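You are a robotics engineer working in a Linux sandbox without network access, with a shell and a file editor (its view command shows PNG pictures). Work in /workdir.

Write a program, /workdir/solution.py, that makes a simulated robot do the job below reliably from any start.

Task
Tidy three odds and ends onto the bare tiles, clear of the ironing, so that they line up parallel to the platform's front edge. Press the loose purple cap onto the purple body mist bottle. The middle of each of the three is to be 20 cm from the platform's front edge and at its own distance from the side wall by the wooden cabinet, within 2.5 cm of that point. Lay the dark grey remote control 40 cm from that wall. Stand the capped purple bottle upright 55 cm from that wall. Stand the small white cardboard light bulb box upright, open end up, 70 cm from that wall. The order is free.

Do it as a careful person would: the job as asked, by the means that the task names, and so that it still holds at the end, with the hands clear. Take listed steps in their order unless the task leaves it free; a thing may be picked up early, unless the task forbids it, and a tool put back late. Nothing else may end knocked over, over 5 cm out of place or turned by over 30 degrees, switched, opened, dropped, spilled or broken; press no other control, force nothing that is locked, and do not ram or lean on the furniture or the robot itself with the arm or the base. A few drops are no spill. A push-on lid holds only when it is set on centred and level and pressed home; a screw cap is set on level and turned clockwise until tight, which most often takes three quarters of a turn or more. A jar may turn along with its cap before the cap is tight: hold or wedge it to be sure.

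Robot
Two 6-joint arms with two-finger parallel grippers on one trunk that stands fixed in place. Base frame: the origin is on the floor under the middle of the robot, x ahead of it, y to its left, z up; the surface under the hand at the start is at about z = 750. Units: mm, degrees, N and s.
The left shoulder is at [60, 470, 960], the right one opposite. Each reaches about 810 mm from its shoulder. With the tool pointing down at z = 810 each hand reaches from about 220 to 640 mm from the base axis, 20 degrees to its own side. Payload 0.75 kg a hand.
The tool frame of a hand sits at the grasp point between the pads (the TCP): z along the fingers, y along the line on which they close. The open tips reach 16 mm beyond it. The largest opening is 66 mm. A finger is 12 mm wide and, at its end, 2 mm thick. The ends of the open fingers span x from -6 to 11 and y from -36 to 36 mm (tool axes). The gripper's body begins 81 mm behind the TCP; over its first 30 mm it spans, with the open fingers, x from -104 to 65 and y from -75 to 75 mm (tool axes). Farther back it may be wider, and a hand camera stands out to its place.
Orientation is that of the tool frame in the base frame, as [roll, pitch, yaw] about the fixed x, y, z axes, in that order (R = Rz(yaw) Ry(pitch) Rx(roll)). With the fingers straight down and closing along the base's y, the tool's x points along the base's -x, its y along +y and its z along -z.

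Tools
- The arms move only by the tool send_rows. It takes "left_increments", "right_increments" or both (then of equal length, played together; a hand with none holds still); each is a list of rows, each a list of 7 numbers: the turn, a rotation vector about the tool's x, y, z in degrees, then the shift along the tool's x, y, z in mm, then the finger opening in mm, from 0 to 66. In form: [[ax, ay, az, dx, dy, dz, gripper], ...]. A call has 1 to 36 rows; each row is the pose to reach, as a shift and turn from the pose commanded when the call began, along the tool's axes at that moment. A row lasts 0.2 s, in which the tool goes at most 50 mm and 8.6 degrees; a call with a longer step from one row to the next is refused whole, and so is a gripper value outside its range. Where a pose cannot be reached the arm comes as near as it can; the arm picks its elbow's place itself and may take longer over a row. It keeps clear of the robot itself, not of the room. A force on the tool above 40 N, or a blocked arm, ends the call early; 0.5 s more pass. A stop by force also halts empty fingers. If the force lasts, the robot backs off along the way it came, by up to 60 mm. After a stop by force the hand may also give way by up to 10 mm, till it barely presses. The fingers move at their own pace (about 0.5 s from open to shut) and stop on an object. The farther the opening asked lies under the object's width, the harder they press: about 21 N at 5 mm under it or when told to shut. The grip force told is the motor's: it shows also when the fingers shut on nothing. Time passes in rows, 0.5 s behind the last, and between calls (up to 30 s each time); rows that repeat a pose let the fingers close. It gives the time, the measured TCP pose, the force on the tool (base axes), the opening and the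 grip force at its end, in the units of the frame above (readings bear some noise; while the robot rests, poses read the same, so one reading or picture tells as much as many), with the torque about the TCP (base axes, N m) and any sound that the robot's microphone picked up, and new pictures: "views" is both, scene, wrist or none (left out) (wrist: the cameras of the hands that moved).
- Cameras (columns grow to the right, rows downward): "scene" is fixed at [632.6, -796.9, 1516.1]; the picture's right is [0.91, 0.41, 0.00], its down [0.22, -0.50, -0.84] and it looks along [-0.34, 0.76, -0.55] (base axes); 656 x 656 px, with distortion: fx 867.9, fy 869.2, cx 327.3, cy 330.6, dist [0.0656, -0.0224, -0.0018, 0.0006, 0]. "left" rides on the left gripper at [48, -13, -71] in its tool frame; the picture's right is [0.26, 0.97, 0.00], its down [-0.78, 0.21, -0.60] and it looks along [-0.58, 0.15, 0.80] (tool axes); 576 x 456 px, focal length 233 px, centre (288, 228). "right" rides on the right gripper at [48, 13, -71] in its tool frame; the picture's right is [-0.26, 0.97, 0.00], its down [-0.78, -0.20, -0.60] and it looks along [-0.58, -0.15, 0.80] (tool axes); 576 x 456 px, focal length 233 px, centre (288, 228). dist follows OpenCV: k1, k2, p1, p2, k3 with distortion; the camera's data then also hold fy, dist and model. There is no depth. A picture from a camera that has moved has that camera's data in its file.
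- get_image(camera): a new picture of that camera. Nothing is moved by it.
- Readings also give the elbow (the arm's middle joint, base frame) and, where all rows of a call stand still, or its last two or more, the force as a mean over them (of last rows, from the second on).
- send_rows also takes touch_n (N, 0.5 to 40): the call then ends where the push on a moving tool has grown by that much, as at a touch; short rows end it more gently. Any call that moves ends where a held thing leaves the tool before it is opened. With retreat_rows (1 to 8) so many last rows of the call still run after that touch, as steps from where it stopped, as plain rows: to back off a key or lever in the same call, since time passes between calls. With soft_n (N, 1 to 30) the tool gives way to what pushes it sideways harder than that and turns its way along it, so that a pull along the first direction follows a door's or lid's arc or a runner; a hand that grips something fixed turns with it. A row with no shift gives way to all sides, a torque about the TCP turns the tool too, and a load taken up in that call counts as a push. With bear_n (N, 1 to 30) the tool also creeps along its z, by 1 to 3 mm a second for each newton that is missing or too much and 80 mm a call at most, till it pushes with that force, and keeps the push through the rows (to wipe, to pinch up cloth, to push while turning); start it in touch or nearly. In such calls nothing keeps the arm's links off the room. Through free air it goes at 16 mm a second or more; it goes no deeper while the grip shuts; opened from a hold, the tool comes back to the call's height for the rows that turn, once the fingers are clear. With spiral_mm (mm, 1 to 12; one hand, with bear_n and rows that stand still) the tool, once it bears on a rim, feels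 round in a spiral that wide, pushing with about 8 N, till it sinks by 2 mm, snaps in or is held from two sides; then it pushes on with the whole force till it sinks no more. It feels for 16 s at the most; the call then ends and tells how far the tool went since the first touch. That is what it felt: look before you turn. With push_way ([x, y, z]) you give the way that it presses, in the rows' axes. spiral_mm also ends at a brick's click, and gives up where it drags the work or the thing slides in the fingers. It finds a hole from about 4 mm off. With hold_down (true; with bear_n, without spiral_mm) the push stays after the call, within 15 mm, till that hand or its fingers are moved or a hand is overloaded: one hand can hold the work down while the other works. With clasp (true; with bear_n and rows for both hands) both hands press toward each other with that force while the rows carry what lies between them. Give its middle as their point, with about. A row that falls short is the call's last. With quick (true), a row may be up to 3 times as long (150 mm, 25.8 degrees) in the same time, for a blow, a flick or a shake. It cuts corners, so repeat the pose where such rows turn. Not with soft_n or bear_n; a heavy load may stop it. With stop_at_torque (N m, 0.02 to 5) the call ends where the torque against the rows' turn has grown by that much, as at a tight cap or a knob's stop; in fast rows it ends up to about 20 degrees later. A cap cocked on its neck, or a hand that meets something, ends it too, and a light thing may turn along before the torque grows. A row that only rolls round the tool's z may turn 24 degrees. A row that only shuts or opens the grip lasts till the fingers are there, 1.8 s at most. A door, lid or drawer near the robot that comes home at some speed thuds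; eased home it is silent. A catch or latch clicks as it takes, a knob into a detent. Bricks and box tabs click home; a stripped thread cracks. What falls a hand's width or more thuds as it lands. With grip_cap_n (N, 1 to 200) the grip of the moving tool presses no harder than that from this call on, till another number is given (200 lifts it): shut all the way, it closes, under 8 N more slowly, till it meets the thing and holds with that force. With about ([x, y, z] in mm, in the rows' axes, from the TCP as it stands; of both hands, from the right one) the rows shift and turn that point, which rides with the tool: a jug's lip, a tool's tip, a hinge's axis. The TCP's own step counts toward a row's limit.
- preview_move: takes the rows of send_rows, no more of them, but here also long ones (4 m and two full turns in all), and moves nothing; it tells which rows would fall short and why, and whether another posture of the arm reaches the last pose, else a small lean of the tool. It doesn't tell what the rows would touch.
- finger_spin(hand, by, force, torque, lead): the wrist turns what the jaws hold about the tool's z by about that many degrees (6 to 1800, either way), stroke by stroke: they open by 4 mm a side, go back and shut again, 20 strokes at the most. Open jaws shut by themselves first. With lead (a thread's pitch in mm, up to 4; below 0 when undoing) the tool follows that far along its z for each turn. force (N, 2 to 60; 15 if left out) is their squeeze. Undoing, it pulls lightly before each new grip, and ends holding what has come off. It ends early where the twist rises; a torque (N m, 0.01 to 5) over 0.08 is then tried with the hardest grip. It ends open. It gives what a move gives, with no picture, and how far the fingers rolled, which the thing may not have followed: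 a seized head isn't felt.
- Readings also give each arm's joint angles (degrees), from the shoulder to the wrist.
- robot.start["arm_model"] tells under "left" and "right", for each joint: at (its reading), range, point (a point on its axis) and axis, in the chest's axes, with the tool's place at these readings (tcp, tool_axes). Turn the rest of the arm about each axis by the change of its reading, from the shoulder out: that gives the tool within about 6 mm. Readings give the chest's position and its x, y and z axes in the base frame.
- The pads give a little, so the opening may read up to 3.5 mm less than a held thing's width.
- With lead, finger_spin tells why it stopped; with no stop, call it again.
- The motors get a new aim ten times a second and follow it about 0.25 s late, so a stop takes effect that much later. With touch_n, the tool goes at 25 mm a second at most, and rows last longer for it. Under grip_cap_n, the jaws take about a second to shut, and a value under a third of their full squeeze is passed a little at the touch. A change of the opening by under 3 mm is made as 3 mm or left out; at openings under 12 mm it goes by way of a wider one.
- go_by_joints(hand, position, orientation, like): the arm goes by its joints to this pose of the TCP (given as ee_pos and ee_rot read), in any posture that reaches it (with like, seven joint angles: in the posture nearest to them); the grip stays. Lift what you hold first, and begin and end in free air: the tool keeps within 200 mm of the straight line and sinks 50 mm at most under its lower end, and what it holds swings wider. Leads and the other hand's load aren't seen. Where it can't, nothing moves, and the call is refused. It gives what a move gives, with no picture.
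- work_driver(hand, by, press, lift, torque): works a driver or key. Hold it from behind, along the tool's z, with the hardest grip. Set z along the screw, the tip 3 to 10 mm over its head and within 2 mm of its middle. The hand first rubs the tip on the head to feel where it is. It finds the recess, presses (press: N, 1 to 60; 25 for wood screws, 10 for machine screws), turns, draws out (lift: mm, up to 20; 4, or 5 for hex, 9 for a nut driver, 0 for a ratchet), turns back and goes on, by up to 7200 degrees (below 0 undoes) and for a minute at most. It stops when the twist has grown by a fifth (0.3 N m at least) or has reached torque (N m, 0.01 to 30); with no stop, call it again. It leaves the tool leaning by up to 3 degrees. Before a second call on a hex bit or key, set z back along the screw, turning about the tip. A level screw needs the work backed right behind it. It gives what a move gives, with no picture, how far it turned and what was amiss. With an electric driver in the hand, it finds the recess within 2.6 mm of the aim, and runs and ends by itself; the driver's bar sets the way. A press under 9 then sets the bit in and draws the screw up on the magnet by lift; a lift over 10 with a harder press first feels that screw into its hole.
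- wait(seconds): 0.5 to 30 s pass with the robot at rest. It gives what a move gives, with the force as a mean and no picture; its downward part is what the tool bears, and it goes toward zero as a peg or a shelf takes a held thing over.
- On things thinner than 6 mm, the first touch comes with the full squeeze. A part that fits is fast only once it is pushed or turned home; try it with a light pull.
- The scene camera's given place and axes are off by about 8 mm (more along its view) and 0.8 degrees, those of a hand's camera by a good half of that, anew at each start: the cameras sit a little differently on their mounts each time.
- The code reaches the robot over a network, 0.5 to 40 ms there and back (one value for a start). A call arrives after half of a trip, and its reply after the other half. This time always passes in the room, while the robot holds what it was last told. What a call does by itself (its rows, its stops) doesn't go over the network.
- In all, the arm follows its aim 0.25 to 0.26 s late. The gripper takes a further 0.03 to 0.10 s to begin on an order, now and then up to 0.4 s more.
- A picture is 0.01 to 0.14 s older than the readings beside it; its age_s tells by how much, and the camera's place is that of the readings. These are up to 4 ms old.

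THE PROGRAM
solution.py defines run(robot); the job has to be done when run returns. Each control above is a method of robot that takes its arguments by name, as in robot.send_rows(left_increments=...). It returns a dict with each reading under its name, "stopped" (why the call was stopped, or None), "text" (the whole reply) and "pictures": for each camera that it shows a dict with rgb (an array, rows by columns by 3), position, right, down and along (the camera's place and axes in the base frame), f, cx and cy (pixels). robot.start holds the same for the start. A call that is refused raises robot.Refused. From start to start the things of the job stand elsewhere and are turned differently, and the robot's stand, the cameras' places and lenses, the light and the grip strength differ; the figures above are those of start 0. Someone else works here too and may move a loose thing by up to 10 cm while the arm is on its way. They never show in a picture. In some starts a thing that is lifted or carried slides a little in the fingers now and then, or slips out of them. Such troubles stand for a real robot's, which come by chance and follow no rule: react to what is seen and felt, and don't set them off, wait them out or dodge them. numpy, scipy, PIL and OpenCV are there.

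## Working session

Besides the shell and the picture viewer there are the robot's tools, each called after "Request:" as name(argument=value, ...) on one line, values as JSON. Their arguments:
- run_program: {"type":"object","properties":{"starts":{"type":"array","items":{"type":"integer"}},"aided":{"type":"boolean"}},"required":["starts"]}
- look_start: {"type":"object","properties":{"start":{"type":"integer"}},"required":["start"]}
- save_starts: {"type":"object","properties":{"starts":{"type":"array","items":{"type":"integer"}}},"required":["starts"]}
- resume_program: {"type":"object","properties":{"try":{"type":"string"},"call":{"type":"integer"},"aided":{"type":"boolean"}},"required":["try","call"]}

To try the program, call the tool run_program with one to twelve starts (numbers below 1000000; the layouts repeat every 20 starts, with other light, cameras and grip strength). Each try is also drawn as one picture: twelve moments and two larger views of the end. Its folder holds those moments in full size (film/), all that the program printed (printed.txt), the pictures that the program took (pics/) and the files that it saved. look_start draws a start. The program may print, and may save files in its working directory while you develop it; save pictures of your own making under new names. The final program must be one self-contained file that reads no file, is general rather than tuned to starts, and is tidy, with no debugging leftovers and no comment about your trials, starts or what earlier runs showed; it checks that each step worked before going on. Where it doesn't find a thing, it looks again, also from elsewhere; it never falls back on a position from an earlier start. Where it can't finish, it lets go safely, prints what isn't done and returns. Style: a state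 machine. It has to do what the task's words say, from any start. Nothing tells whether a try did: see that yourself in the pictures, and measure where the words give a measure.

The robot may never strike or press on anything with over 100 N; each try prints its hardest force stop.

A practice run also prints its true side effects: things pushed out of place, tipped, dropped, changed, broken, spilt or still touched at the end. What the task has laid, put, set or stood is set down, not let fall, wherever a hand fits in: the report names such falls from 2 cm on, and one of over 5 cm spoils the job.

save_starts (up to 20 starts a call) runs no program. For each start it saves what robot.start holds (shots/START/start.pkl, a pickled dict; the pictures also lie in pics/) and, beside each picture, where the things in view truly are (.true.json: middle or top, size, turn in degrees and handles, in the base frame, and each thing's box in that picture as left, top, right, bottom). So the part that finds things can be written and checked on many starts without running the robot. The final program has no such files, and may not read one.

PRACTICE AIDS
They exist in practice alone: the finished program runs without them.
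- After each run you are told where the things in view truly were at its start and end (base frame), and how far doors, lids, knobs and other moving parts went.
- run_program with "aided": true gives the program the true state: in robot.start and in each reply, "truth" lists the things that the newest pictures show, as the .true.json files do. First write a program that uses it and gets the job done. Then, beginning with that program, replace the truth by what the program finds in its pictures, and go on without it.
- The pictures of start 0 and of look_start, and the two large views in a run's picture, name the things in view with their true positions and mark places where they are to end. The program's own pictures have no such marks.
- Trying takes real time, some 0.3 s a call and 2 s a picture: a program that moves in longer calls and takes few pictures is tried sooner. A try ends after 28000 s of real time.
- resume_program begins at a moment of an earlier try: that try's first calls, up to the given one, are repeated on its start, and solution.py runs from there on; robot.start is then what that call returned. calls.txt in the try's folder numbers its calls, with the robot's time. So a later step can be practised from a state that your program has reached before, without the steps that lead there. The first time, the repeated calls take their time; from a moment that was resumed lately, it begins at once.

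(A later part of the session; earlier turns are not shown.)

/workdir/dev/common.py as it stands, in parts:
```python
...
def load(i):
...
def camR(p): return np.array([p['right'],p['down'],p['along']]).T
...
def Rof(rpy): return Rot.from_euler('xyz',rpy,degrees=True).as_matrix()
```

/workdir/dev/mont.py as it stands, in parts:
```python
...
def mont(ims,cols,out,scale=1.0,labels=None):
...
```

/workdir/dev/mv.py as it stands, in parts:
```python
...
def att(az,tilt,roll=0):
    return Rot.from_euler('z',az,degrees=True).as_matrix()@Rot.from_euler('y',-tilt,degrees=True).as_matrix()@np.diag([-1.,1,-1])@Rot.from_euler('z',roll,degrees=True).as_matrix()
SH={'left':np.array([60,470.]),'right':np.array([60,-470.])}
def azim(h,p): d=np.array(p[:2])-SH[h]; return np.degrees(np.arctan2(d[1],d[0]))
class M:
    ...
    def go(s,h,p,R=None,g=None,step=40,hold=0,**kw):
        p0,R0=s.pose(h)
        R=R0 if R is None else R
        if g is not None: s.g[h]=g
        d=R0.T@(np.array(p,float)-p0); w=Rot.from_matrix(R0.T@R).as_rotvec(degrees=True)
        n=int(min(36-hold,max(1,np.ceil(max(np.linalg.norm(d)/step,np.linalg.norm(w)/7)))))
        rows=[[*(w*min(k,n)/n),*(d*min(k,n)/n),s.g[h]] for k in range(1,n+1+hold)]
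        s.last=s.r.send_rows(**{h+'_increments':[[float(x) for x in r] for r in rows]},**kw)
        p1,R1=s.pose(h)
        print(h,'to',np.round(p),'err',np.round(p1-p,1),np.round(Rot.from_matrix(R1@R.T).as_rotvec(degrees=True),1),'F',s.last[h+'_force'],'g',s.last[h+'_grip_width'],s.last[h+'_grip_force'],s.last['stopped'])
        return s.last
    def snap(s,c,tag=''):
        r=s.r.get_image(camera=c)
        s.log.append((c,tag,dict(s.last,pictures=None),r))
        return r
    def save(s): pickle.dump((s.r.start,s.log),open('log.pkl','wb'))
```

View /workdir/tmp/a.png

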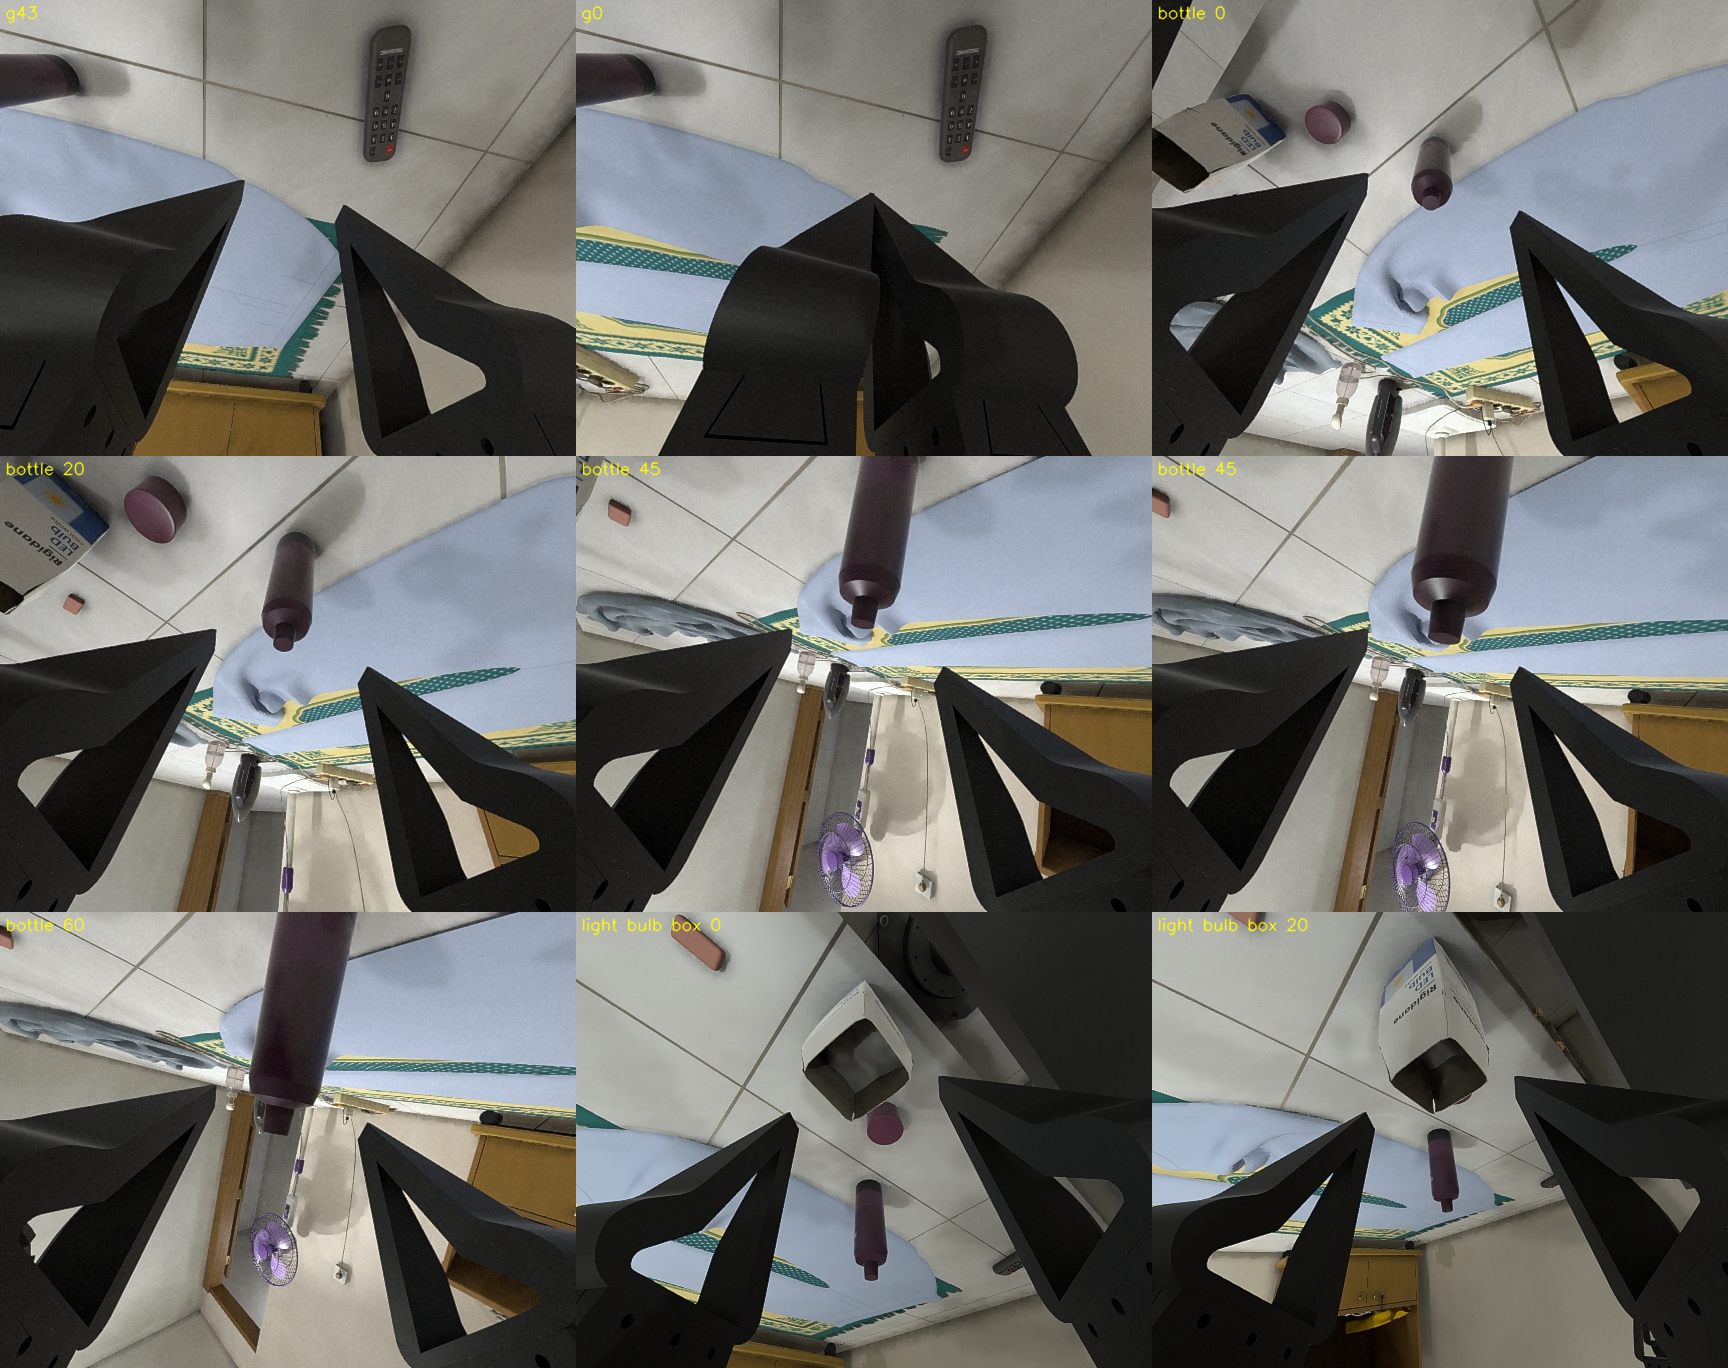

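```bash
cd /workdir/dev; cat > lines.py <<'EOF'
import numpy as np, cv2
from scipy import ndimage as ndi

def sample(img, x, y):
    return ndi.map_coordinates(img, [y, x], order=1, mode='nearest')

def ridge_points(rgb, sigma):
    """Sub-pixel middles of thin dark lines on a pale, even ground: x, y, angle of the normal."""
    f = rgb.astype(np.float32) + 4
    g = np.log(f.mean(2))
    d = lambda oy, ox: ndi.gaussian_filter(g, sigma, order=(oy, ox))
    gx, gy, gxx, gyy, gxy = d(0, 1), d(1, 0), d(0, 2), d(2, 0), d(1, 1)
    root = np.sqrt((gxx - gyy) ** 2 + 4 * gxy ** 2)
    big = (gxx + gyy + root) / 2
    small = (gxx + gyy - root) / 2
    ang = 0.5 * np.arctan2(2 * gxy, gxx - gyy)
    nx, ny = np.cos(ang), np.sin(ang)
    t = -(gx * nx + gy * ny) / np.maximum(big, 1e-9)
    ok = (big * sigma ** 2 > 0.016) & (np.abs(small) < 0.5 * big) & (np.abs(t * nx) <= 0.55) & (np.abs(t * ny) <= 0.55)
    ok[:3] = ok[-3:] = False
    ok[:, :3] = ok[:, -3:] = False
    y, x = np.nonzero(ok)
    nx, ny, t, ang, big = nx[ok], ny[ok], t[ok], ang[ok], big[ok]
    x = x + t * nx
    y = y + t * ny
    s = ndi.gaussian_filter(g, 0.8)
    off = 2.6 * sigma
    a, b, c = sample(s, x + off * nx, y + off * ny), sample(s, x - off * nx, y - off * ny), sample(s, x, y)
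    depth = np.minimum(a, b) - c
    fs = cv2.GaussianBlur(f, (0, 0), 1.2)
    keep = (depth > 0.035) & (np.abs(a - b) < 0.6 * depth + 0.02) & (np.minimum(a, b) > np.log(55)) & (depth < 0.9)
    for sg in (1, -1):
        r, gg, bb = (sample(fs[..., k], x + sg * 1.5 * off * nx, y + sg * 1.5 * off * ny) for k in range(3))
        keep &= (np.log(r / bb) > -0.08) & (np.log(r / bb) < 0.42) & (np.abs(np.log(r / gg)) < 0.22)
    return np.c_[x + 0.5, y + 0.5, ang][keep]

def straight_lines(pts, min_n=25, max_lines=14):
    """Groups oriented points into straight runs; gives each run's points."""
    out = []
    if len(pts) < min_n:
        return out
    xy, ang = pts[:, :2] - pts[:, :2].mean(0), pts[:, 2]
    left = np.ones(len(pts), bool)
    n = np.c_[np.cos(ang), np.sin(ang)]
    angles = np.radians(np.arange(0, 180, 0.5))
    dirs = np.c_[np.cos(angles), np.sin(angles)]
    pi, ai = np.nonzero(np.abs(n @ dirs.T) > np.cos(np.radians(9)))
    cell = ai * 800 + np.round((xy[pi] * dirs[ai]).sum(1) / 2 + 400).astype(int)
    for _ in range(3 * max_lines):
        votes = np.bincount(cell[left[pi]], minlength=1)
        best = votes.argmax()
        if votes[best] < 0.6 * min_n or len(out) >= max_lines:
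            break
        seed = np.zeros(len(pts), bool)
        seed[pi[cell == best]] = True
        near = seed & left
        for tol in (1.5, 1.0, 0.8):
            mid = xy[near].mean(0)
            along, normal = np.linalg.svd(xy[near] - mid, full_matrices=False)[2]
            aligned = left & (np.abs(n @ normal) > np.cos(np.radians(14)))
            gap = np.abs((xy - mid) @ normal)
            near = aligned & (gap < tol)
            s = (xy[near] - mid) @ along
            dense = (np.abs(s[:, None] - s[None]) < 8).sum(1) >= 6
            near[np.nonzero(near)[0][~dense]] = False
            if near.sum() < 5:
                break
        left &= ~seed
        if near.sum() >= min_n:
            left &= ~(aligned & (gap < 2.5))
            out.append(pts[near, :2])
    return out

def joints(rgb):
    fine, coarse = ridge_points(rgb, 1.1), ridge_points(rgb, 2.2)
    if len(fine) and len(coarse):
        from scipy.spatial import cKDTree
        fine = fine[cKDTree(coarse[:, :2]).query(fine[:, :2])[0] > 2.5]
    return straight_lines(np.vstack([fine, coarse]))
EOF
cat > t1.py <<'EOF'
from common import *;from lines import *;from mont import mont
import time
ims=[]
st,log=pickle.load(open('../runs/004_start0/log.pkl','rb'))
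P=[load(i)[0]['pictures'][c] for i,c in [(1,'left'),(3,'left'),(5,'right'),(6,'right'),(10,'left'),(16,'right'),(0,'scene'),(13,'scene')]]+[log[i][3]['pictures'][log[i][0]] for i in (5,6,7,12)]
for p in P:
    t=time.time();L=joints(p['rgb']);print(len(L),round(time.time()-t,2),end='; ')
    im=p['rgb'].copy()
    for k,l in enumerate(L):
        col=[(255,0,0),(0,255,0),(0,0,255),(255,255,0),(255,0,255),(0,255,255)][k%6]
        for x,y in l: cv2.circle(im,(int(x),int(y)),1,col,-1)
    ims.append(im if im.shape[0]<500 else cv2.resize(im,(456,456)))
mont(ims,4,'../tmp/a.png',0.75)
EOF
python3 t1.py
```

```text
11 0.24; 9 0.18; 14 0.17; 13 0.14; 12 0.14; 14 0.14; 8 0.24; 14 0.27; 14 0.13; 13 0.1; 11 0.09; 6 0.08; 
```

View /workdir/tmp/a.png

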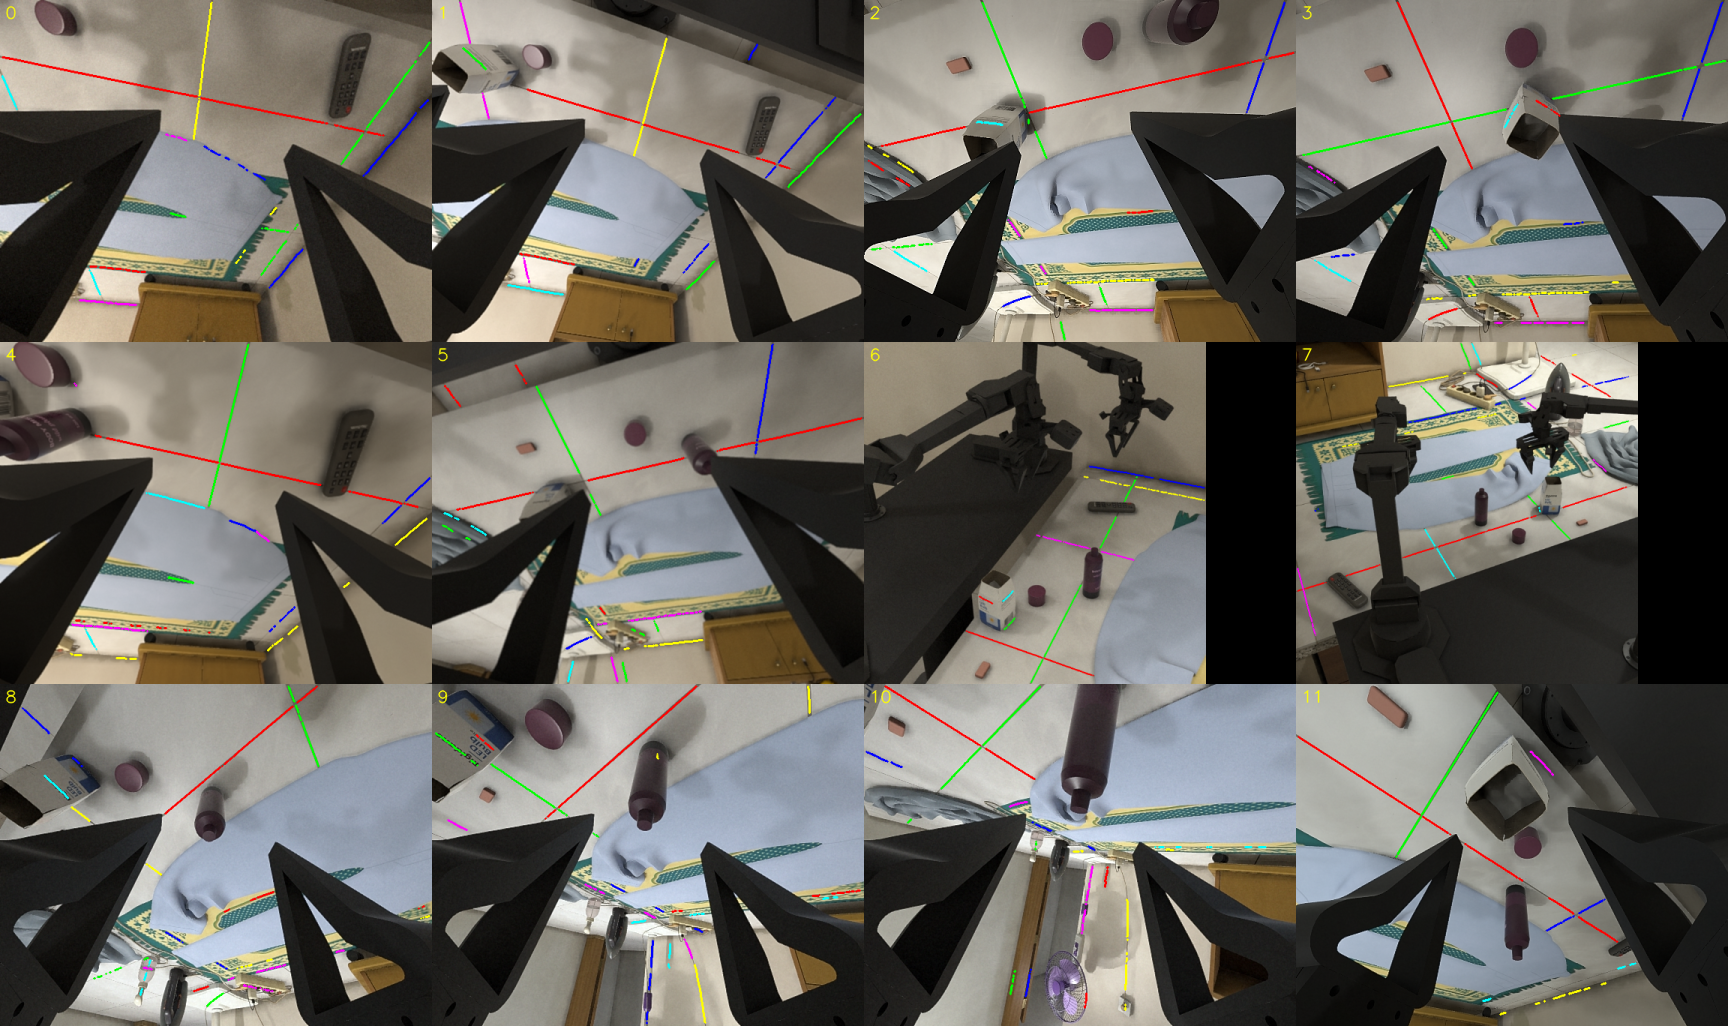

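```bash
cd /workdir; cat > dev/e2.py <<'EOF'
def run(robot):
    m=M(robot)
    rng=np.random.default_rng(1)
    m.go('right',[280,-400,1080],att(15,0))
    for h,sg in (('left',-1),('right',1)):
        for k in range(30):
            while True:
                p=np.array([rng.uniform(280,500),-sg*rng.uniform(-80,400),rng.uniform(940,1060)])
                t=rng.uniform(-25,40);roll=rng.uniform(-50,50)
                az=azim(h,p)+rng.uniform(-25,25)
                R=att(az,t,roll)
                w=p-200*R[:,2]-np.r_[SH[h],960]
                if 330<np.linalg.norm(w)<570 and (w[0]+60)>200: break
            m.go(h,p,R);m.snap(h,'')
        m.go(h,[280,-sg*400,1080],att(sg*15,0))
    m.snap('scene')
    m.save()
EOF
cat dev/mv.py dev/e2.py | sed 's/^        print(h,/        if s.last["stopped"]: print(h,/' > solution.py
```

```text
(no output)
```

Request:
run_program(starts=[0,5,14], aided=true)

```text
start 0: the program ran to its end; ended at 136 s after 124 calls; force stops 0; side effects: none; picture: runs/005_start0/film.png
truly, at the start (base frame, mm): body mist bottle middle [432.0, 27.0, 818.0], turned 69.0 degrees; remote control middle [374.0, 424.0, 759.0], turned -70.0 degrees; tiled platform top [770.0, -70.0, 750.0], turned -90.0 degrees; light bulb box middle [262.0, -140.0, 809.0], turned 170.0 degrees; body mist cap middle [320.0, -50.0, 766.0], turned -90.0 degrees; pink eraser middle [300.0, -280.0, 755.0], turned -90.0 degrees
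truly, at the end (base frame, mm): body mist bottle middle [432.0, 27.0, 818.0], turned 69.0 degrees; remote control middle [374.0, 424.0, 759.0], turned -70.0 degrees; tiled platform top [770.0, -70.0, 750.0], turned -90.0 degrees; light bulb box middle [262.0, -140.0, 809.0], turned 170.0 degrees; pink eraser middle [300.0, -280.0, 755.0], turned -90.0 degrees

start 5: the program ran to its end; ended at 134 s after 124 calls; force stops 0; side effects: none; picture: runs/005_start5/film.png
truly, at the start (base frame, mm): body mist bottle middle [319.0, 88.0, 818.0], turned -137.0 degrees; remote control middle [274.0, 343.0, 759.0], turned -70.0 degrees; tiled platform top [770.0, -20.0, 750.0], turned -90.0 degrees; light bulb box middle [408.0, -188.0, 809.0], turned -19.0 degrees; body mist cap middle [320.0, 0.0, 766.0], turned -90.0 degrees; pink eraser middle [300.0, -230.0, 755.0], turned -90.0 degrees
truly, at the end (base frame, mm): body mist bottle middle [319.0, 88.0, 818.0], turned -137.0 degrees; remote control middle [274.0, 343.0, 759.0], turned -70.0 degrees; tiled platform top [770.0, -20.0, 750.0], turned -90.0 degrees; light bulb box middle [408.0, -188.0, 809.0], turned -19.0 degrees; pink eraser middle [300.0, -230.0, 755.0], turned -90.0 degrees

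start 14: the program ran to its end; ended at 135 s after 124 calls; force stops 0; side effects: none; picture: runs/005_start14/film.png
truly, at the start (base frame, mm): body mist bottle middle [485.0, -24.0, 818.0], turned -27.0 degrees; remote control middle [443.0, 337.0, 759.0], turned -70.0 degrees; tiled platform top [820.0, -70.0, 750.0], turned -90.0 degrees; light bulb box middle [478.0, -131.0, 809.0], turned -7.0 degrees; body mist cap middle [370.0, -50.0, 766.0], turned -90.0 degrees; pink eraser middle [350.0, -280.0, 755.0], turned -90.0 degrees
truly, at the end (base frame, mm): body mist bottle middle [485.0, -24.0, 818.0], turned -27.0 degrees; remote control middle [443.0, 337.0, 759.0], turned -70.0 degrees; tiled platform top [820.0, -70.0, 750.0], turned -90.0 degrees; light bulb box middle [478.0, -131.0, 809.0], turned -7.0 degrees; pink eraser middle [350.0, -280.0, 755.0], turned -90.0 degrees
```

```bash
cd /workdir/dev; cat > k1.py <<'EOF'
from common import *;from lines import *
import os
from scipy.optimize import least_squares
J=[0,1,3,4,5,6]
def fk(am,q):
    R=np.eye(3);t=np.zeros(3);P=[];A=[]
    for j in J:
        a=np.array(am['axis'][j]);p=np.array(am['point'][j])+[0,0,960]
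        P.append(R@p+t);A.append(R@a)
        Rj=Rot.from_rotvec(a/np.linalg.norm(a)*(q[j]-am['at'][j]),degrees=True).as_matrix()
        t=R@(p-Rj@p)+t;R=R@Rj
    return np.array(P),np.array(A),R@(np.array(am['tcp'])+[0,0,960])+t,R@np.array(am['tool_axes']).T
def data(run):
    f=f'../tmp/{run}.pkl'
    if os.path.exists(f): return pickle.load(open(f,'rb'))
    st,log=pickle.load(open(f'../runs/{run}/log.pkl','rb'))
    D=[]
    for c,tag,rd,r in log:
        if c=='scene':continue
        p=r['pictures'][c]
        D.append(dict(h=c,rd=rd,p={k:v for k,v in p.items() if k!='rgb'},L=joints(p['rgb']),truth=r['truth']))
    st={k:v for k,v in st.items() if k!='pictures'}
    pickle.dump((st,D),open(f,'wb'));return st,D
if __name__=='__main__':
  for run in ['005_start0','005_start5','005_start14']:
    st,D=data(run)
    E=[]
    for d in D:
        h=d['h'];P,A,t,R=fk(st['arm_model'][h],d['rd'][h+'_joint angles'])
        Rr=Rof(d['rd'][h+'_ee_rot'])
        E.append(np.r_[t-d['rd'][h+'_ee_pos'],Rot.from_matrix(R@Rr.T).as_rotvec(degrees=True),(d['p']['position']-d['rd'][h+'_ee_pos'])@Rr,Rot.from_matrix(Rr.T@camR(d['p'])).as_rotvec(degrees=True)])
    E=np.array(E);np.set_printoptions(precision=2,suppress=True,linewidth=150)
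    for k in (0,30): print(E[k:k+30].mean(0),'\n',E[k:k+30].std(0))
  print(D[0]['truth'])
EOF
python3 k1.py
```

```text
[ -0.03   0.03   0.09  -0.    -0.     0.01  48.46 -11.84 -71.34 -31.15 -23.93  72.41] 
 [0.22 0.25 0.27 0.04 0.05 0.05 0.59 0.42 0.21 0.04 0.05 0.05]
[  0.09   0.07   0.14   0.01  -0.03   0.01  48.26  12.29 -70.71 -25.7  -33.33 100.78] 
 [0.2  0.2  0.26 0.05 0.03 0.04 0.39 0.36 0.21 0.07 0.06 0.07]
[  0.06  -0.03   0.02  -0.    -0.02  -0.    47.75 -13.32 -70.95 -31.23 -23.99  72.44] 
 [0.23 0.24 0.29 0.05 0.05 0.05 0.44 0.42 0.24 0.05 0.05 0.05]
[  0.03  -0.06  -0.16  -0.02  -0.01   0.    47.89  12.98 -70.64 -25.71 -33.43 100.75] 
 [0.24 0.19 0.26 0.05 0.05 0.06 0.22 0.26 0.2  0.07 0.04 0.05]
[  0.21   0.02   0.04  -0.01  -0.03   0.    47.35 -12.39 -70.87 -31.13 -23.97  72.43] 
 [0.28 0.25 0.29 0.04 0.06 0.05 0.38 0.56 0.3  0.05 0.06 0.04]
[  0.05   0.13   0.14   0.01  -0.     0.02  48.31  12.94 -70.77 -25.67 -33.33 100.82] 
 [0.23 0.24 0.31 0.05 0.05 0.05 0.3  0.32 0.15 0.05 0.06 0.06]
[{'name': 'body mist bottle', 'centre': [485.0, -24.0, 818.0], 'size': [43.0, 43.0, 136.0], 'yaw': -27.0, 'tilt': 0, 'foot_top_z': [750.0, 886.0]}, {'name': 'remote control', 'centre': [443.0, 337.0, 759.0], 'size': [44.0, 150.0, 17.0], 'yaw': -70.0, 'tilt': 0, 'foot_top_z': [750.0, 767.0]}, {'name': 'tiled platform', 'top': [820.0, -70.0, 750.0], 'size': [1440.0, 1100.0], 'yaw': -90.0}, {'name': 'light bulb box', 'centre': [478.0, -131.0, 809.0], 'size': [62.0, 62.0, 118.0], 'yaw': -7.0, 'tilt': 0, 'foot_top_z': [750.0, 868.0]}, {'name': 'pink eraser', 'centre': [350.0, -280.0, 755.0], 'size': [36.0, 18.0, 10.0], 'yaw': -90.0, 'tilt': 0, 'foot_top_z': [750.0, 760.0]}, {'name': 'body mist cap', 'centre': [370.0, -50.0, 766.0], 'size': [43.0, 43.0, 32.0], 'yaw': -90.0,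 'tilt': 0, 'foot_top_z': [750.0, 782.0]}]
```

```bash
cd /workdir/dev; cat > k2.py <<'EOF'
from k1 import *
import sys
np.set_printoptions(precision=2,suppress=True,linewidth=170)
def prep(st,D,h):
    F=[]
    for d in D:
        if d['h']!=h: continue
        q=d['rd'][h+'_joint angles'];P,A,t,R=fk(st['arm_model'][h],q)
        # gravity torque basis: masses at elbow, wrist, hand
        pts=[(P[2],2,0.6),(P[4],4,0.6),((P[5]*0.7+t*0.3),6,0.8)]
        tau=np.array([sum(np.cross(x-P[j],[0,0,-9.81*m])@A[j]/1000 for x,n,m in pts if j<n) for j in range(6)])
        ends=[]
        for l in d['L']:
            mid=l.mean(0);a=np.linalg.svd(l-mid,full_matrices=False)[2][0];s=(l-mid)@a
            ends.append((np.array([mid+a*np.percentile(s,10),mid+a*np.percentile(s,90)]),len(l)))
        F.append(dict(q=np.array(q)[J],P=P,A=A,t=t,R=R,tau=tau,ends=ends,Rc=camR(d['p']),c=np.array(d['p']['position']),d=d))
    return F
def perturb(f,dq,mount,extra=None):
    R=f['Rc'];c=f['c']
    c=c+f['R']@mount[:3];R=f['R']@Rot.from_rotvec(mount[3:],degrees=True).as_matrix()@f['R'].T@R
    u,_,v=np.linalg.svd(R);R=u@v
    Rs=Rot.from_rotvec(f['A']*dq[:,None],degrees=True).as_matrix()
    t=f['t'];Rt=f['R']
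    for j in range(5,-1,-1):
        R=Rs[j]@R;c=Rs[j]@(c-f['P'][j])+f['P'][j];t=Rs[j]@(t-f['P'][j])+f['P'][j];Rt=Rs[j]@Rt
    return R,c,t,Rt
def rays(e): return np.c_[(e-[288,228])/232.6,np.ones(len(e))]
def lineres(R,c,e,ax,val):
    p=np.array([0,0,750.]);p[ax]=val;d=np.zeros(3);d[1-ax]=1
    n=R.T@np.cross(p-c,d);return rays(e)@n/np.hypot(n[0],n[1])*232.6
def assoc(R,c,f,g,tol):
    out=[]
    for e,n in f['ends']:
        r=rays(e)@R.T
        if (r[:,2]/np.linalg.norm(r,axis=1)>-0.15).any():continue
        X=c+r*((750-c[2])/r[:,2])[:,None]
        if X[:,0].min()<g[0]-230 or X[:,1].max()>g[1]+450 or n<35: continue
        dd=X[1]-X[0];ax=int(abs(dd[0])>abs(dd[1]))
        val=g[ax]+400*np.round((X[:,ax].mean()-g[ax])/400)
        if np.abs(lineres(R,c,e,ax,val)).max()<tol and (tol<8 or (n>70 and abs(dd[ax]/dd[1-ax])<0.2)): out.append((e,ax,val-g[ax],n))
    return out
def fit(F,g0,model,sig,x0=None,tols=(40,20,8,4,2.5)):
    x=np.zeros(len(sig)) if x0 is None else x0
    for tol in tols:
        AS=[assoc(*model(f,x)[:2],f,g0+x[:2],tol) for f in F]
        def res(x,prior=True):
            o=[]
            for f,a in zip(F,AS):
                R,c=model(f,x)[:2]
                o+=[lineres(R,c,e,ax,v+g0[ax]+x[ax]) for e,ax,v,n in a]
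            o=np.concatenate(o)
            if not prior:return o
            s=max(tol/8,0.4);o=o/s
            return np.r_[np.sign(o)*np.sqrt(4*np.log1p(o*o/4)),x/sig]
        x=least_squares(res,x,x_scale=sig,max_nfev=12).x
    r=res(x,False);return x,r,AS
if __name__=='__main__':
  for run in ['005_start0','005_start5','005_start14']:
    st,D=data(run);top=[t for t in D[0]['truth'] if 'top' in t][0]['top']
    g0=np.array([400,200.])+np.array(top[:2])-[770,-70]
    for h in ['left','right']:
        F=prep(st,D,h)
        sig=np.r_[10,10,[2]*6,[6]*3,[1.5]*3]
        x,r,AS=fit(F,g0,lambda f,x:perturb(f,x[2:8],x[8:14]),sig,tols=(40,20,8,5))
        print(run,h,len(r),'rms',r.std().round(2),'med',np.median(abs(r)).round(2),x)
        sig=np.r_[sig,[0.5]*2,[2]*3]
        x,r,AS=fit(F,g0,lambda f,x:perturb(f,x[2:8]+np.r_[0,x[14:19]]*f['tau'],x[8:14]),sig,np.r_[x,np.zeros(5)],tols=(8,5,4))
        print('   +sag',len(r),'rms',r.std().round(2),'med',np.median(abs(r)).round(2),x)
EOF
time python3 k2.py
```

```text
005_start0 left 238 rms 1.15 med 0.51 [ 1.04  0.89 -0.19 -0.03  0.19  0.59 -0.71 -1.62  3.9  -0.99 -1.36  0.2  -0.09  1.01]
   +sag 232 rms 1.06 med 0.43 [ 1.07  0.68 -0.19  0.08  0.16  0.6  -0.76 -1.66  4.01 -1.28 -1.81  0.16 -0.13  0.98 -0.01  0.01  0.03 -0.16 -0.02]
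005_start0 right 242 rms 0.88 med 0.37 [ 1.34 -0.69 -0.21  0.09 -0.04  0.75 -0.67  1.06  2.11  1.54 -6.04  0.49  0.09  0.55]
   +sag 242 rms 0.9 med 0.32 [ 1.09 -0.9  -0.2  -0.06 -0.12  0.73 -0.66  0.99  2.23  1.57 -5.57  0.48  0.04  0.63  0.01  0.04  0.21 -0.02 -0.  ]
005_start5 left 240 rms 1.81 med 1.1 [-7.17 -2.16 -0.55  0.57 -0.33  2.1   1.66 -1.71 -1.6   2.64 -4.24  0.33 -0.4   0.66]
   +sag 228 rms 1.55 med 0.87 [-7.24 -1.19 -0.63 -0.42 -2.3   2.14  1.58 -1.83 -3.63  2.4   0.31  0.23 -0.15  0.6   0.01  0.63  0.77  0.11 -0.02]
005_start5 right 220 rms 1.66 med 1.11 [-6.65 -3.18  0.86  0.47 -0.13 -2.26  1.58 -0.9  -5.29  2.4  -8.54 -0.21  0.23 -0.69]
   +sag 222 rms 1.56 med 1.08 [-5.68 -4.89  0.86 -0.17 -1.55 -2.54  1.81 -0.8  -5.81  1.67 -3.97 -0.38  0.27 -0.77  0.01  0.36  0.91  0.54 -0.04]
005_start14 left 228 rms 1.27 med 0.41 [-5.76  1.3   0.16  0.32 -0.04 -0.74  1.5   1.    3.42 -1.58 -7.75  0.33 -0.52 -0.47]
   +sag 222 rms 1.06 med 0.4 [-6.09  1.64  0.17 -0.17  0.16 -0.76  1.48  1.04  2.79 -1.81 -6.55  0.29 -0.45 -0.47  0.03  0.01  0.32  0.14  0.01]
005_start14 right 226 rms 0.88 med 0.35 [-5.44 -0.58 -0.2  -0.13  0.34  0.69  0.72  0.68  1.69 -5.9   0.35 -0.42  0.02  0.6 ]
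   +sag 226 rms 0.87 med 0.33 [-5.41 -0.51 -0.19  0.07  0.25  0.66  0.85  0.7   1.94 -5.94  0.71 -0.44 -0.04  0.59 -0.02 -0.01  0.25  0.06  0.01]
real	0m45.260s
user	0m45.297s
sys	0m0.112s
```

```bash
cd /workdir/dev; cat > k3.py <<'EOF'
from k2 import *
for run in ['005_start0','005_start5','005_start14']:
    st,D=data(run);top=[t for t in D[0]['truth'] if 'top' in t][0]['top']
    g0=np.array([400,200.])+np.array(top[:2])-[770,-70]
    for h in ['left','right']:
        F=prep(st,D,h)
        q=np.array(st[h+'_joint angles'])[J]
        for f in F: f['dir']=np.clip((f['q']-q)/3,-1,1);q=f['q']
        sig=np.r_[10,10,[2]*6,[6]*3,[1.5]*3]
        x,r,AS=fit(F,g0,lambda f,x:perturb(f,x[2:8],x[8:14]),sig,tols=(40,20,8))
        sig=np.r_[sig,[0.5]*2,[2]*3,[1]*6,[1]*2]
        x,r,AS=fit(F,g0,lambda f,x:perturb(f,x[2:8]+np.r_[0,x[14:19]]*f['tau']+x[19:25]*f['dir']+np.r_[0,0,0,x[25:27],0]*np.tanh(f['tau']/0.05),x[8:14]),sig,np.r_[x,np.zeros(13)],tols=(8,5,4))
        print(run,h,len(r),'rms',r.std().round(2),'med',np.median(abs(r)).round(2),'g',x[:2],'off',x[2:8],'mount',x[8:14],'\n      sag',x[14:19],'dir',x[19:25],'sgn',x[25:])
print(np.array([f['tau'] for f in F[:6]]))
EOF
time python3 k3.py
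```

```text
005_start0 left 232 rms 1.05 med 0.42 g [1.41 0.36] off [-0.16  0.22 -0.02  0.58 -0.71 -1.65] mount [ 4.02 -1.2  -1.59  0.17 -0.13  0.96] 
      sag [-0.02  0.02  0.3  -0.14 -0.01] dir [-0.04  0.04  0.02 -0.02  0.   -0.05] sgn [-0.04  0.01]
005_start0 right 240 rms 0.88 med 0.32 g [ 1.34 -0.81] off [-0.21 -0.09 -0.06  0.74 -0.66  0.97] mount [ 2.26  1.61 -5.46  0.5   0.05  0.62] 
      sag [ 0.01  0.02  0.23 -0.11  0.01] dir [-0.01 -0.   -0.01  0.   -0.01 -0.05] sgn [0.   0.04]
005_start5 left 232 rms 1.37 med 0.73 g [-7.27 -1.64] off [-0.49 -0.77 -1.07  1.99  1.34 -1.73] mount [-4.09  2.21  0.12  0.24  0.03  0.55] 
      sag [ 0.05  0.37  0.67 -0.18 -0.01] dir [-0.1  -0.15 -0.17 -0.07 -0.08 -0.33] sgn [0.01 0.1 ]
005_start5 right 220 rms 1.28 med 0.69 g [-2.62 -2.19] off [ 0.77  0.39 -2.47 -2.41  2.08 -0.88] mount [-5.15  1.71 -2.31 -0.35  0.22 -0.75] 
      sag [-0.    0.36  2.14  0.25 -0.03] dir [-0.2  -0.07 -0.1  -0.11 -0.16 -0.27] sgn [-0.24  0.13]
005_start14 left 222 rms 1.01 med 0.37 g [-5.5   1.64] off [ 0.19 -0.1   0.23 -0.81  1.42  0.94] mount [ 2.92 -1.54 -7.02  0.33 -0.46 -0.58] 
      sag [ 0.04 -0.03 -0.16  0.05  0.01] dir [-0.04 -0.05 -0.03 -0.02 -0.01 -0.08] sgn [0.07 0.02]
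005_start14 right 226 rms 0.85 med 0.31 g [-5.07 -0.25] off [-0.19  0.13  0.11  0.66  0.86  0.69] mount [ 1.91 -5.91  0.7  -0.44 -0.02  0.59] 
      sag [-0.02 -0.    0.12 -0.09  0.01] dir [-0.02  0.02  0.02 -0.02  0.01 -0.04] sgn [0.01 0.06]
[[ 0.    5.54  4.33  0.24  0.41 -0.  ]
 [ 0.    5.84  4.14 -0.19  0.39  0.  ]
 [ 0.    7.72  3.69  0.13 -0.39  0.  ]
 [ 0.    4.68  4.23  0.14  0.36 -0.  ]
 [ 0.    5.61  4.23  0.02  0.16 -0.  ]
 [ 0.    7.56  4.59 -0.06  0.6   0.  ]]
real	0m51.623s
user	0m51.628s
sys	0m0.124s
```

```bash
cd /workdir/dev; cat > k4.py <<'EOF'
from k2 import *
import k2
for run in ['005_start0','005_start5']:
    st,D=data(run);top=[t for t in D[0]['truth'] if 'top' in t][0]['top']
    g0=np.array([400,200.])+np.array(top[:2])-[770,-70]
    for h in ['left','right']:
        F=prep(st,D,h)
        sig=np.r_[10,10,[2]*6,[6]*3,[1.5]*3]
        model=lambda f,x:perturb(f,x[2:8],x[8:14])
        x,r,AS=fit(F,g0,model,sig,tols=(40,20,8,6))
        by={}
        for f,a in zip(F,AS):
            R,c=model(f,x)[:2]
            for e,ax,v,n in a: by.setdefault((ax,int(round(v))),[]).append(lineres(R,c,e,ax,v+g0[ax]+x[ax]))
        print(run,h)
        for k,v in sorted(by.items()): v=np.array(v);print('  ',k,len(v),np.median(v).round(2),(1.48*np.median(abs(v-np.median(v)))).round(2),v.std().round(2))
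        if run=='005_start5':
          for f,a in list(zip(F,AS))[:8]:
            R,c=model(f,x)[:2]
            print([(ax,int(round(v)),*lineres(R,c,e,ax,v+g0[ax]+x[ax]).round(1).tolist()) for e,ax,v,n in a])
EOF
time python3 k4.py
```

```text
005_start0 left
   (0, 0) 27 -0.12 0.38 0.49
   (0, 400) 4 -0.84 0.55 0.59
   (0, 800) 18 0.34 0.75 1.67
   (0, 1200) 12 1.9 0.34 0.59
   (1, -800) 1 1.51 4.64 3.13
   (1, -400) 20 -0.8 0.59 0.62
   (1, 0) 25 0.13 0.48 0.52
   (1, 400) 12 0.39 0.84 0.77
005_start0 right
   (0, 0) 29 0.06 0.38 0.33
   (0, 400) 5 -0.95 0.4 0.36
   (0, 800) 17 0.34 0.93 1.39
   (0, 1200) 11 1.95 0.2 0.56
   (1, -1200) 4 -0.84 0.35 0.41
   (1, -800) 4 -0.06 1.09 0.74
   (1, -400) 26 -0.03 0.45 0.37
   (1, 0) 18 0.06 0.34 0.37
   (1, 400) 8 0.86 0.62 0.65
005_start5 left
   (0, 0) 26 -0.16 1.04 1.17
   (0, 400) 9 -2.33 2.68 2.69
   (0, 800) 23 0.11 1.68 2.02
   (0, 1200) 12 1.7 1.0 1.44
   (1, -800) 3 -1.85 3.88 3.42
   (1, -400) 21 -0.24 2.36 2.25
   (1, 0) 23 -0.08 0.99 1.48
   (1, 400) 8 -0.01 2.49 2.17
[(0, 0, 0.4, -0.4), (1, 0, 0.6, 0.6), (1, 400, 0.4, 1.9), (0, 800, -0.2, 0.3), (0, 800, -6.0, -5.2), (0, 400, -5.4, -2.9)]
[(0, 0, 0.8, 0.2), (1, 0, 1.6, 1.2), (1, 400, -1.4, 1.6), (0, 800, 3.4, 2.6), (0, 400, -0.6, 0.2)]
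[(1, -400, 0.2, 0.4), (0, 0, -0.2, 0.7)]
[(0, 0, -0.4, -1.9), (1, 0, -2.7, -2.1), (1, -400, -1.1, -2.3)]
[(1, -400, 2.2, 1.4), (0, 0, -0.8, 0.3), (0, 800, 0.2, 3.2), (1, -800, -4.7, -5.9), (1, -800, 3.9, 0.1)]
[(0, 0, 0.5, -2.9), (1, 0, -3.2, -3.0), (0, 400, -6.0, -4.1), (0, 1200, 1.0, 1.1), (1, -400, -2.0, -1.7)]
[(1, 0, 0.3, 0.3), (0, 0, -0.8, 0.5), (0, 800, -1.5, -1.6), (1, -400, 0.7, -2.3)]
[(0, 0, -1.1, -0.5), (1, 0, 2.8, 2.7), (0, 400, -2.0, -4.2), (0, 800, -4.4, 3.2)]
005_start5 right
   (0, 0) 27 -0.11 1.28 1.42
   (0, 400) 7 -0.94 0.95 1.4
   (0, 800) 14 0.8 1.41 1.42
   (0, 1200) 9 1.79 0.58 1.31
   (1, -1200) 6 -0.56 0.73 1.52
   (1, -800) 4 1.12 1.54 1.39
   (1, -400) 23 -0.15 2.01 1.86
   (1, 0) 15 0.1 1.41 1.48
   (1, 400) 7 1.37 1.89 1.53
[(0, 0, -0.3, 1.0), (1, 0, -0.2, 0.1), (1, -400, -0.6, -2.0)]
[(0, 0, 1.8, 3.7), (1, 0, -1.9, -0.8), (0, 800, -1.6, -2.5), (0, 1200, 0.0, -0.6)]
[(0, 0, -1.7, 2.2), (1, -400, -0.7, -2.0), (1, 0, 0.1, 0.7)]
[(0, 0, -0.5, 0.3), (1, -1200, -0.5, -0.8), (0, 800, 2.2, 1.1), (0, 400, -0.9, -1.3), (0, 1200, 2.9, 3.3), (1, -400, 0.8, -3.7)]
[(0, 0, -2.0, -0.9), (1, -400, -2.3, -3.5)]
[(0, 0, 1.7, 0.8), (1, 0, -3.4, -2.0)]
[(0, 0, -2.6, 1.5), (1, -400, 1.7, 1.2), (1, 400, 3.6, 3.8), (1, 0, 1.8, 1.7)]
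[(0, 0, -0.2, 0.6), (1, -400, -5.0, -4.3), (1, 0, -1.3, -1.6), (1, 400, -0.5, -0.2)]
real	0m15.050s
user	0m15.139s
sys	0m0.064s
```

```bash
cd /workdir/dev; cat > k5.py <<'EOF'
from k2 import *
class Fit:
    def __init__(s,run,h):
        st,D=data(run);top=[t for t in D[0]['truth'] if 'top' in t][0]['top']
        s.g0=np.array([400,200.])+np.array(top[:2])-[770,-70]
        s.F=F=prep(st,D,h)
        q=np.array(st[h+'_joint angles'])[J];qm=np.mean([f['q'] for f in F],0)
        for f in F: f['dir']=np.clip((f['q']-q)/3,-1,1);q=f['q'];f['dq']=np.radians(q-qm)
        sig=np.r_[10,10,[2]*6,[6]*3,[1.5]*3]
        s.x,r,AS=fit(F,s.g0,lambda f,x:perturb(f,x[2:8],x[8:14]),sig,tols=(40,20,10))
        s.AS=[[a for a in A if not(a[1]==0 and a[2]>100) and a[2]>-500] for A in AS]
    def go(s,**blocks):
        B=dict(g=[10,10],off=[2]*6,mount=[6]*3+[1.5]*3,**blocks)
        sig=np.concatenate([np.array(v,float) for v in B.values()]);idx=np.cumsum([0]+[len(v) for v in B.values()])
        un=lambda x:{k:x[idx[i]:idx[i+1]] for i,k in enumerate(B)}
        def res(x,prior=True):
            p=un(x);o=[]
            for f,a in zip(s.F,s.AS):
                dq=p['off']+p.get('sag',0)*f['tau']+p.get('dir',0)*f['dir']+p.get('gain',0)*f['dq']+p.get('quad',0)*f['dq']**2+p.get('sgn',0)*np.tanh(f['tau']/0.05)
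                R,c=perturb(f,dq,p['mount'])[:2]
                if 'base' in p:
                    Rb=Rot.from_rotvec(np.r_[p['base'][:2],0],degrees=True).as_matrix();R=Rb@R;c=Rb@(c-f['P'][1])+f['P'][1]+[0,0,p['base'][2]]
                for e,ax,v,n in a:
                    if 'lens' in p:
                        u=e-[288,228];e=u*(1+p['lens'][0]/100+p['lens'][1]/100*(u*u).sum(1)[:,None]/232**2)+[288,228]
                    o.append(lineres(R,c,e,ax,v*(1+p.get('pitch',[0])[0]/400)+s.g0[ax]+p['g'][ax]))
            o=np.concatenate(o)
            if not prior:return o
            o=o/0.4
            return np.r_[np.sign(o)*np.sqrt(4*np.log1p(o*o/4)),x/sig]
        x=least_squares(res,np.r_[s.x,np.zeros(len(sig)-14)],x_scale=sig,max_nfev=15).x
        r=res(x,False)
        print('  ',len(r),'rms',r.std().round(2),'med',np.median(abs(r)).round(2),*[f'{k} {v}' for k,v in un(x).items()])
if __name__=='__main__':
  for run,h in [('005_start5','left'),('005_start5','right'),('005_start0','left')]:
    print(run,h);f=Fit(run,h)
    f.go(pitch=[5])
    f.go(pitch=[5],lens=[2,2])
    f.go(pitch=[5],gain=[3]*6)
    f.go(pitch=[5],base=[1,1,5],sag=[.01,.5,.5,2,2,.01],dir=[1]*6,sgn=[.01,.01,.01,1,1,.01])
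    f.go(pitch=[5],gain=[3]*6,quad=[3]*6,sag=[.01,.5,.5,2,2,.01],dir=[1]*6,sgn=[.01,.01,.01,1,1,.01])
EOF
time python3 k5.py
```

```text
005_start5 left
   142 rms 1.41 med 0.68 g [-3.42 -2.39] off [-0.55  0.41 -0.41  1.94  1.42 -1.66] mount [-2.03  2.18 -4.66  0.22 -0.35  0.61] pitch [5.42]
   142 rms 1.46 med 0.65 g [-3.03 -2.52] off [-0.57  0.36 -0.31  1.96  1.29 -1.66] mount [-4.61  2.33 -2.28  0.2  -0.23  0.62] pitch [5.9] lens [0.76 0.4 ]
   142 rms 1.33 med 0.59 g [-6.85 -0.49] off [-0.5  -0.32  0.71  1.86  1.15 -1.56] mount [-2.1   3.01 -0.85  0.33 -0.4   0.56] pitch [-0.] gain [-0.13 -1.21 -1.14 -0.78 -0.67 -0.34]
   142 rms 1.08 med 0.39 g [-5.09 -3.32] off [-0.52  0.58 -0.75  2.06  1.45 -1.7 ] mount [-0.85  1.63 -1.22  0.16 -0.4   0.62] pitch [3.95] base [0.1  0.07 0.98] sag [ 0.   -0.09  0.12  0.45 -0.04 -0.  ] dir [-0.08 -0.03 -0.16 -0.1  -0.1  -0.28] sgn [ 0.    0.   -0.   -0.08  0.07 -0.  ]
   142 rms 0.96 med 0.39 g [-5.2  -0.83] off [-0.55  1.01  0.55  1.9   1.03 -1.5 ] mount [-1.08  2.74 -3.63  0.29 -0.48  0.83] pitch [2.44] gain [ 0.24 -0.19 -0.65 -0.39 -0.09 -0.21] quad [-0.59 -1.17  0.26  0.6  -0.33  0.04] sag [-0.   -0.14 -0.04 -0.59  0.28 -0.  ] dir [-0.13  0.08 -0.03 -0.06 -0.07 -0.18] sgn [ 0.    0.    0.    0.07  0.01 -0.  ]
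005_start5 right
   116 rms 1.44 med 0.92 g [-5.01 -2.14] off [ 1.    0.71 -0.47 -2.56  1.79 -0.93] mount [-0.19  0.93 -7.41 -0.32 -0.71 -0.44] pitch [1.42]
   116 rms 1.4 med 0.7 g [-5.77 -5.99] off [ 1.04  0.57 -0.11 -2.74  1.81 -0.64] mount [-6.04  1.11 -2.64 -0.16 -0.48 -0.38] pitch [-0.88] lens [2.12 0.39]
   116 rms 1.3 med 0.48 g [-6.34 -7.52] off [ 1.13  0.07  0.3  -2.56  1.61 -1.04] mount [-1.9  -0.1  -3.79 -0.5  -0.66 -0.23] pitch [-3.02] gain [-0.76  0.18 -0.46 -1.41 -0.46 -0.39]
   116 rms 1.02 med 0.41 g [-1.43 -0.19] off [ 0.84  0.49 -1.72 -2.52  1.83 -0.94] mount [-3.11  0.39 -0.36 -0.61 -0.23 -0.5 ] pitch [2.39] base [-0.49  0.06  7.68] sag [-0.   -0.03  0.21  1.99  0.64 -0.  ] dir [-0.15 -0.01 -0.09 -0.13 -0.15 -0.24] sgn [-0.    0.   -0.   -0.14  0.08 -0.  ]
   116 rms 1.0 med 0.3 g [-3.98 -3.75] off [ 0.86 -0.02 -0.48 -2.43  1.94 -0.97] mount [-2.39  1.41 -4.29 -0.39 -0.36 -0.49] pitch [-0.45] gain [-0.3  -1.36 -0.64 -1.51 -0.82 -0.25] quad [ 0.03  0.73 -0.14 -0.03  0.59 -0.12] sag [ 0.    0.11 -0.07 -0.64 -0.72 -0.  ] dir [-0.1  -0.1  -0.14 -0.11 -0.14 -0.18] sgn [ 0.   -0.   -0.   -0.1   0.29 -0.  ]
005_start0 left
   146 rms 0.29 med 0.16 g [1.57 0.44] off [-0.17 -0.24  0.29  0.57 -0.79 -1.65] mount [ 5.36 -1.66 -0.15  0.08 -0.35  0.99] pitch [0.75]
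   146 rms 0.28 med 0.16 g [1.74 0.54] off [-0.17 -0.2   0.23  0.55 -0.76 -1.67] mount [ 6.03 -1.73 -0.96  0.08 -0.36  0.97] pitch [0.59] lens [-0.2  -0.17]
   146 rms 0.27 med 0.15 g [1.62 0.38] off [-0.17 -0.24  0.28  0.56 -0.77 -1.65] mount [ 5.31 -1.61  0.4   0.09 -0.36  0.99] pitch [-0.01] gain [-0.1  -0.13 -0.12 -0.12 -0.11 -0.01]
   146 rms 0.21 med 0.13 g [1.66 0.25] off [-0.14 -0.31  0.04  0.52 -0.82 -1.7 ] mount [ 5.29 -1.69  0.74  0.06 -0.35  0.91] pitch [0.72] base [-0.02  0.11  1.06] sag [-0.    0.    0.06  0.21 -0.01 -0.  ] dir [-0.03  0.01 -0.   -0.01 -0.01 -0.04] sgn [ 0.   -0.    0.   -0.01  0.02 -0.  ]
   146 rms 0.22 med 0.14 g [1.85 0.22] off [-0.14 -0.32  0.21  0.55 -0.83 -1.63] mount [ 5.1  -1.47  0.16  0.09 -0.32  0.99] pitch [0.38] gain [-0.02 -0.07  0.02 -0.04  0.11  0.03] quad [-0.09  0.06 -0.03 -0.02 -0.02  0.  ] sag [-0.    0.01  0.02  0.05  0.1  -0.  ] dir [-0.03  0.02  0.   -0.01 -0.01 -0.04] sgn [-0.   -0.    0.    0.    0.02 -0.  ]
real	0m32.867s
user	0m36.268s
sys	0m0.104s
```

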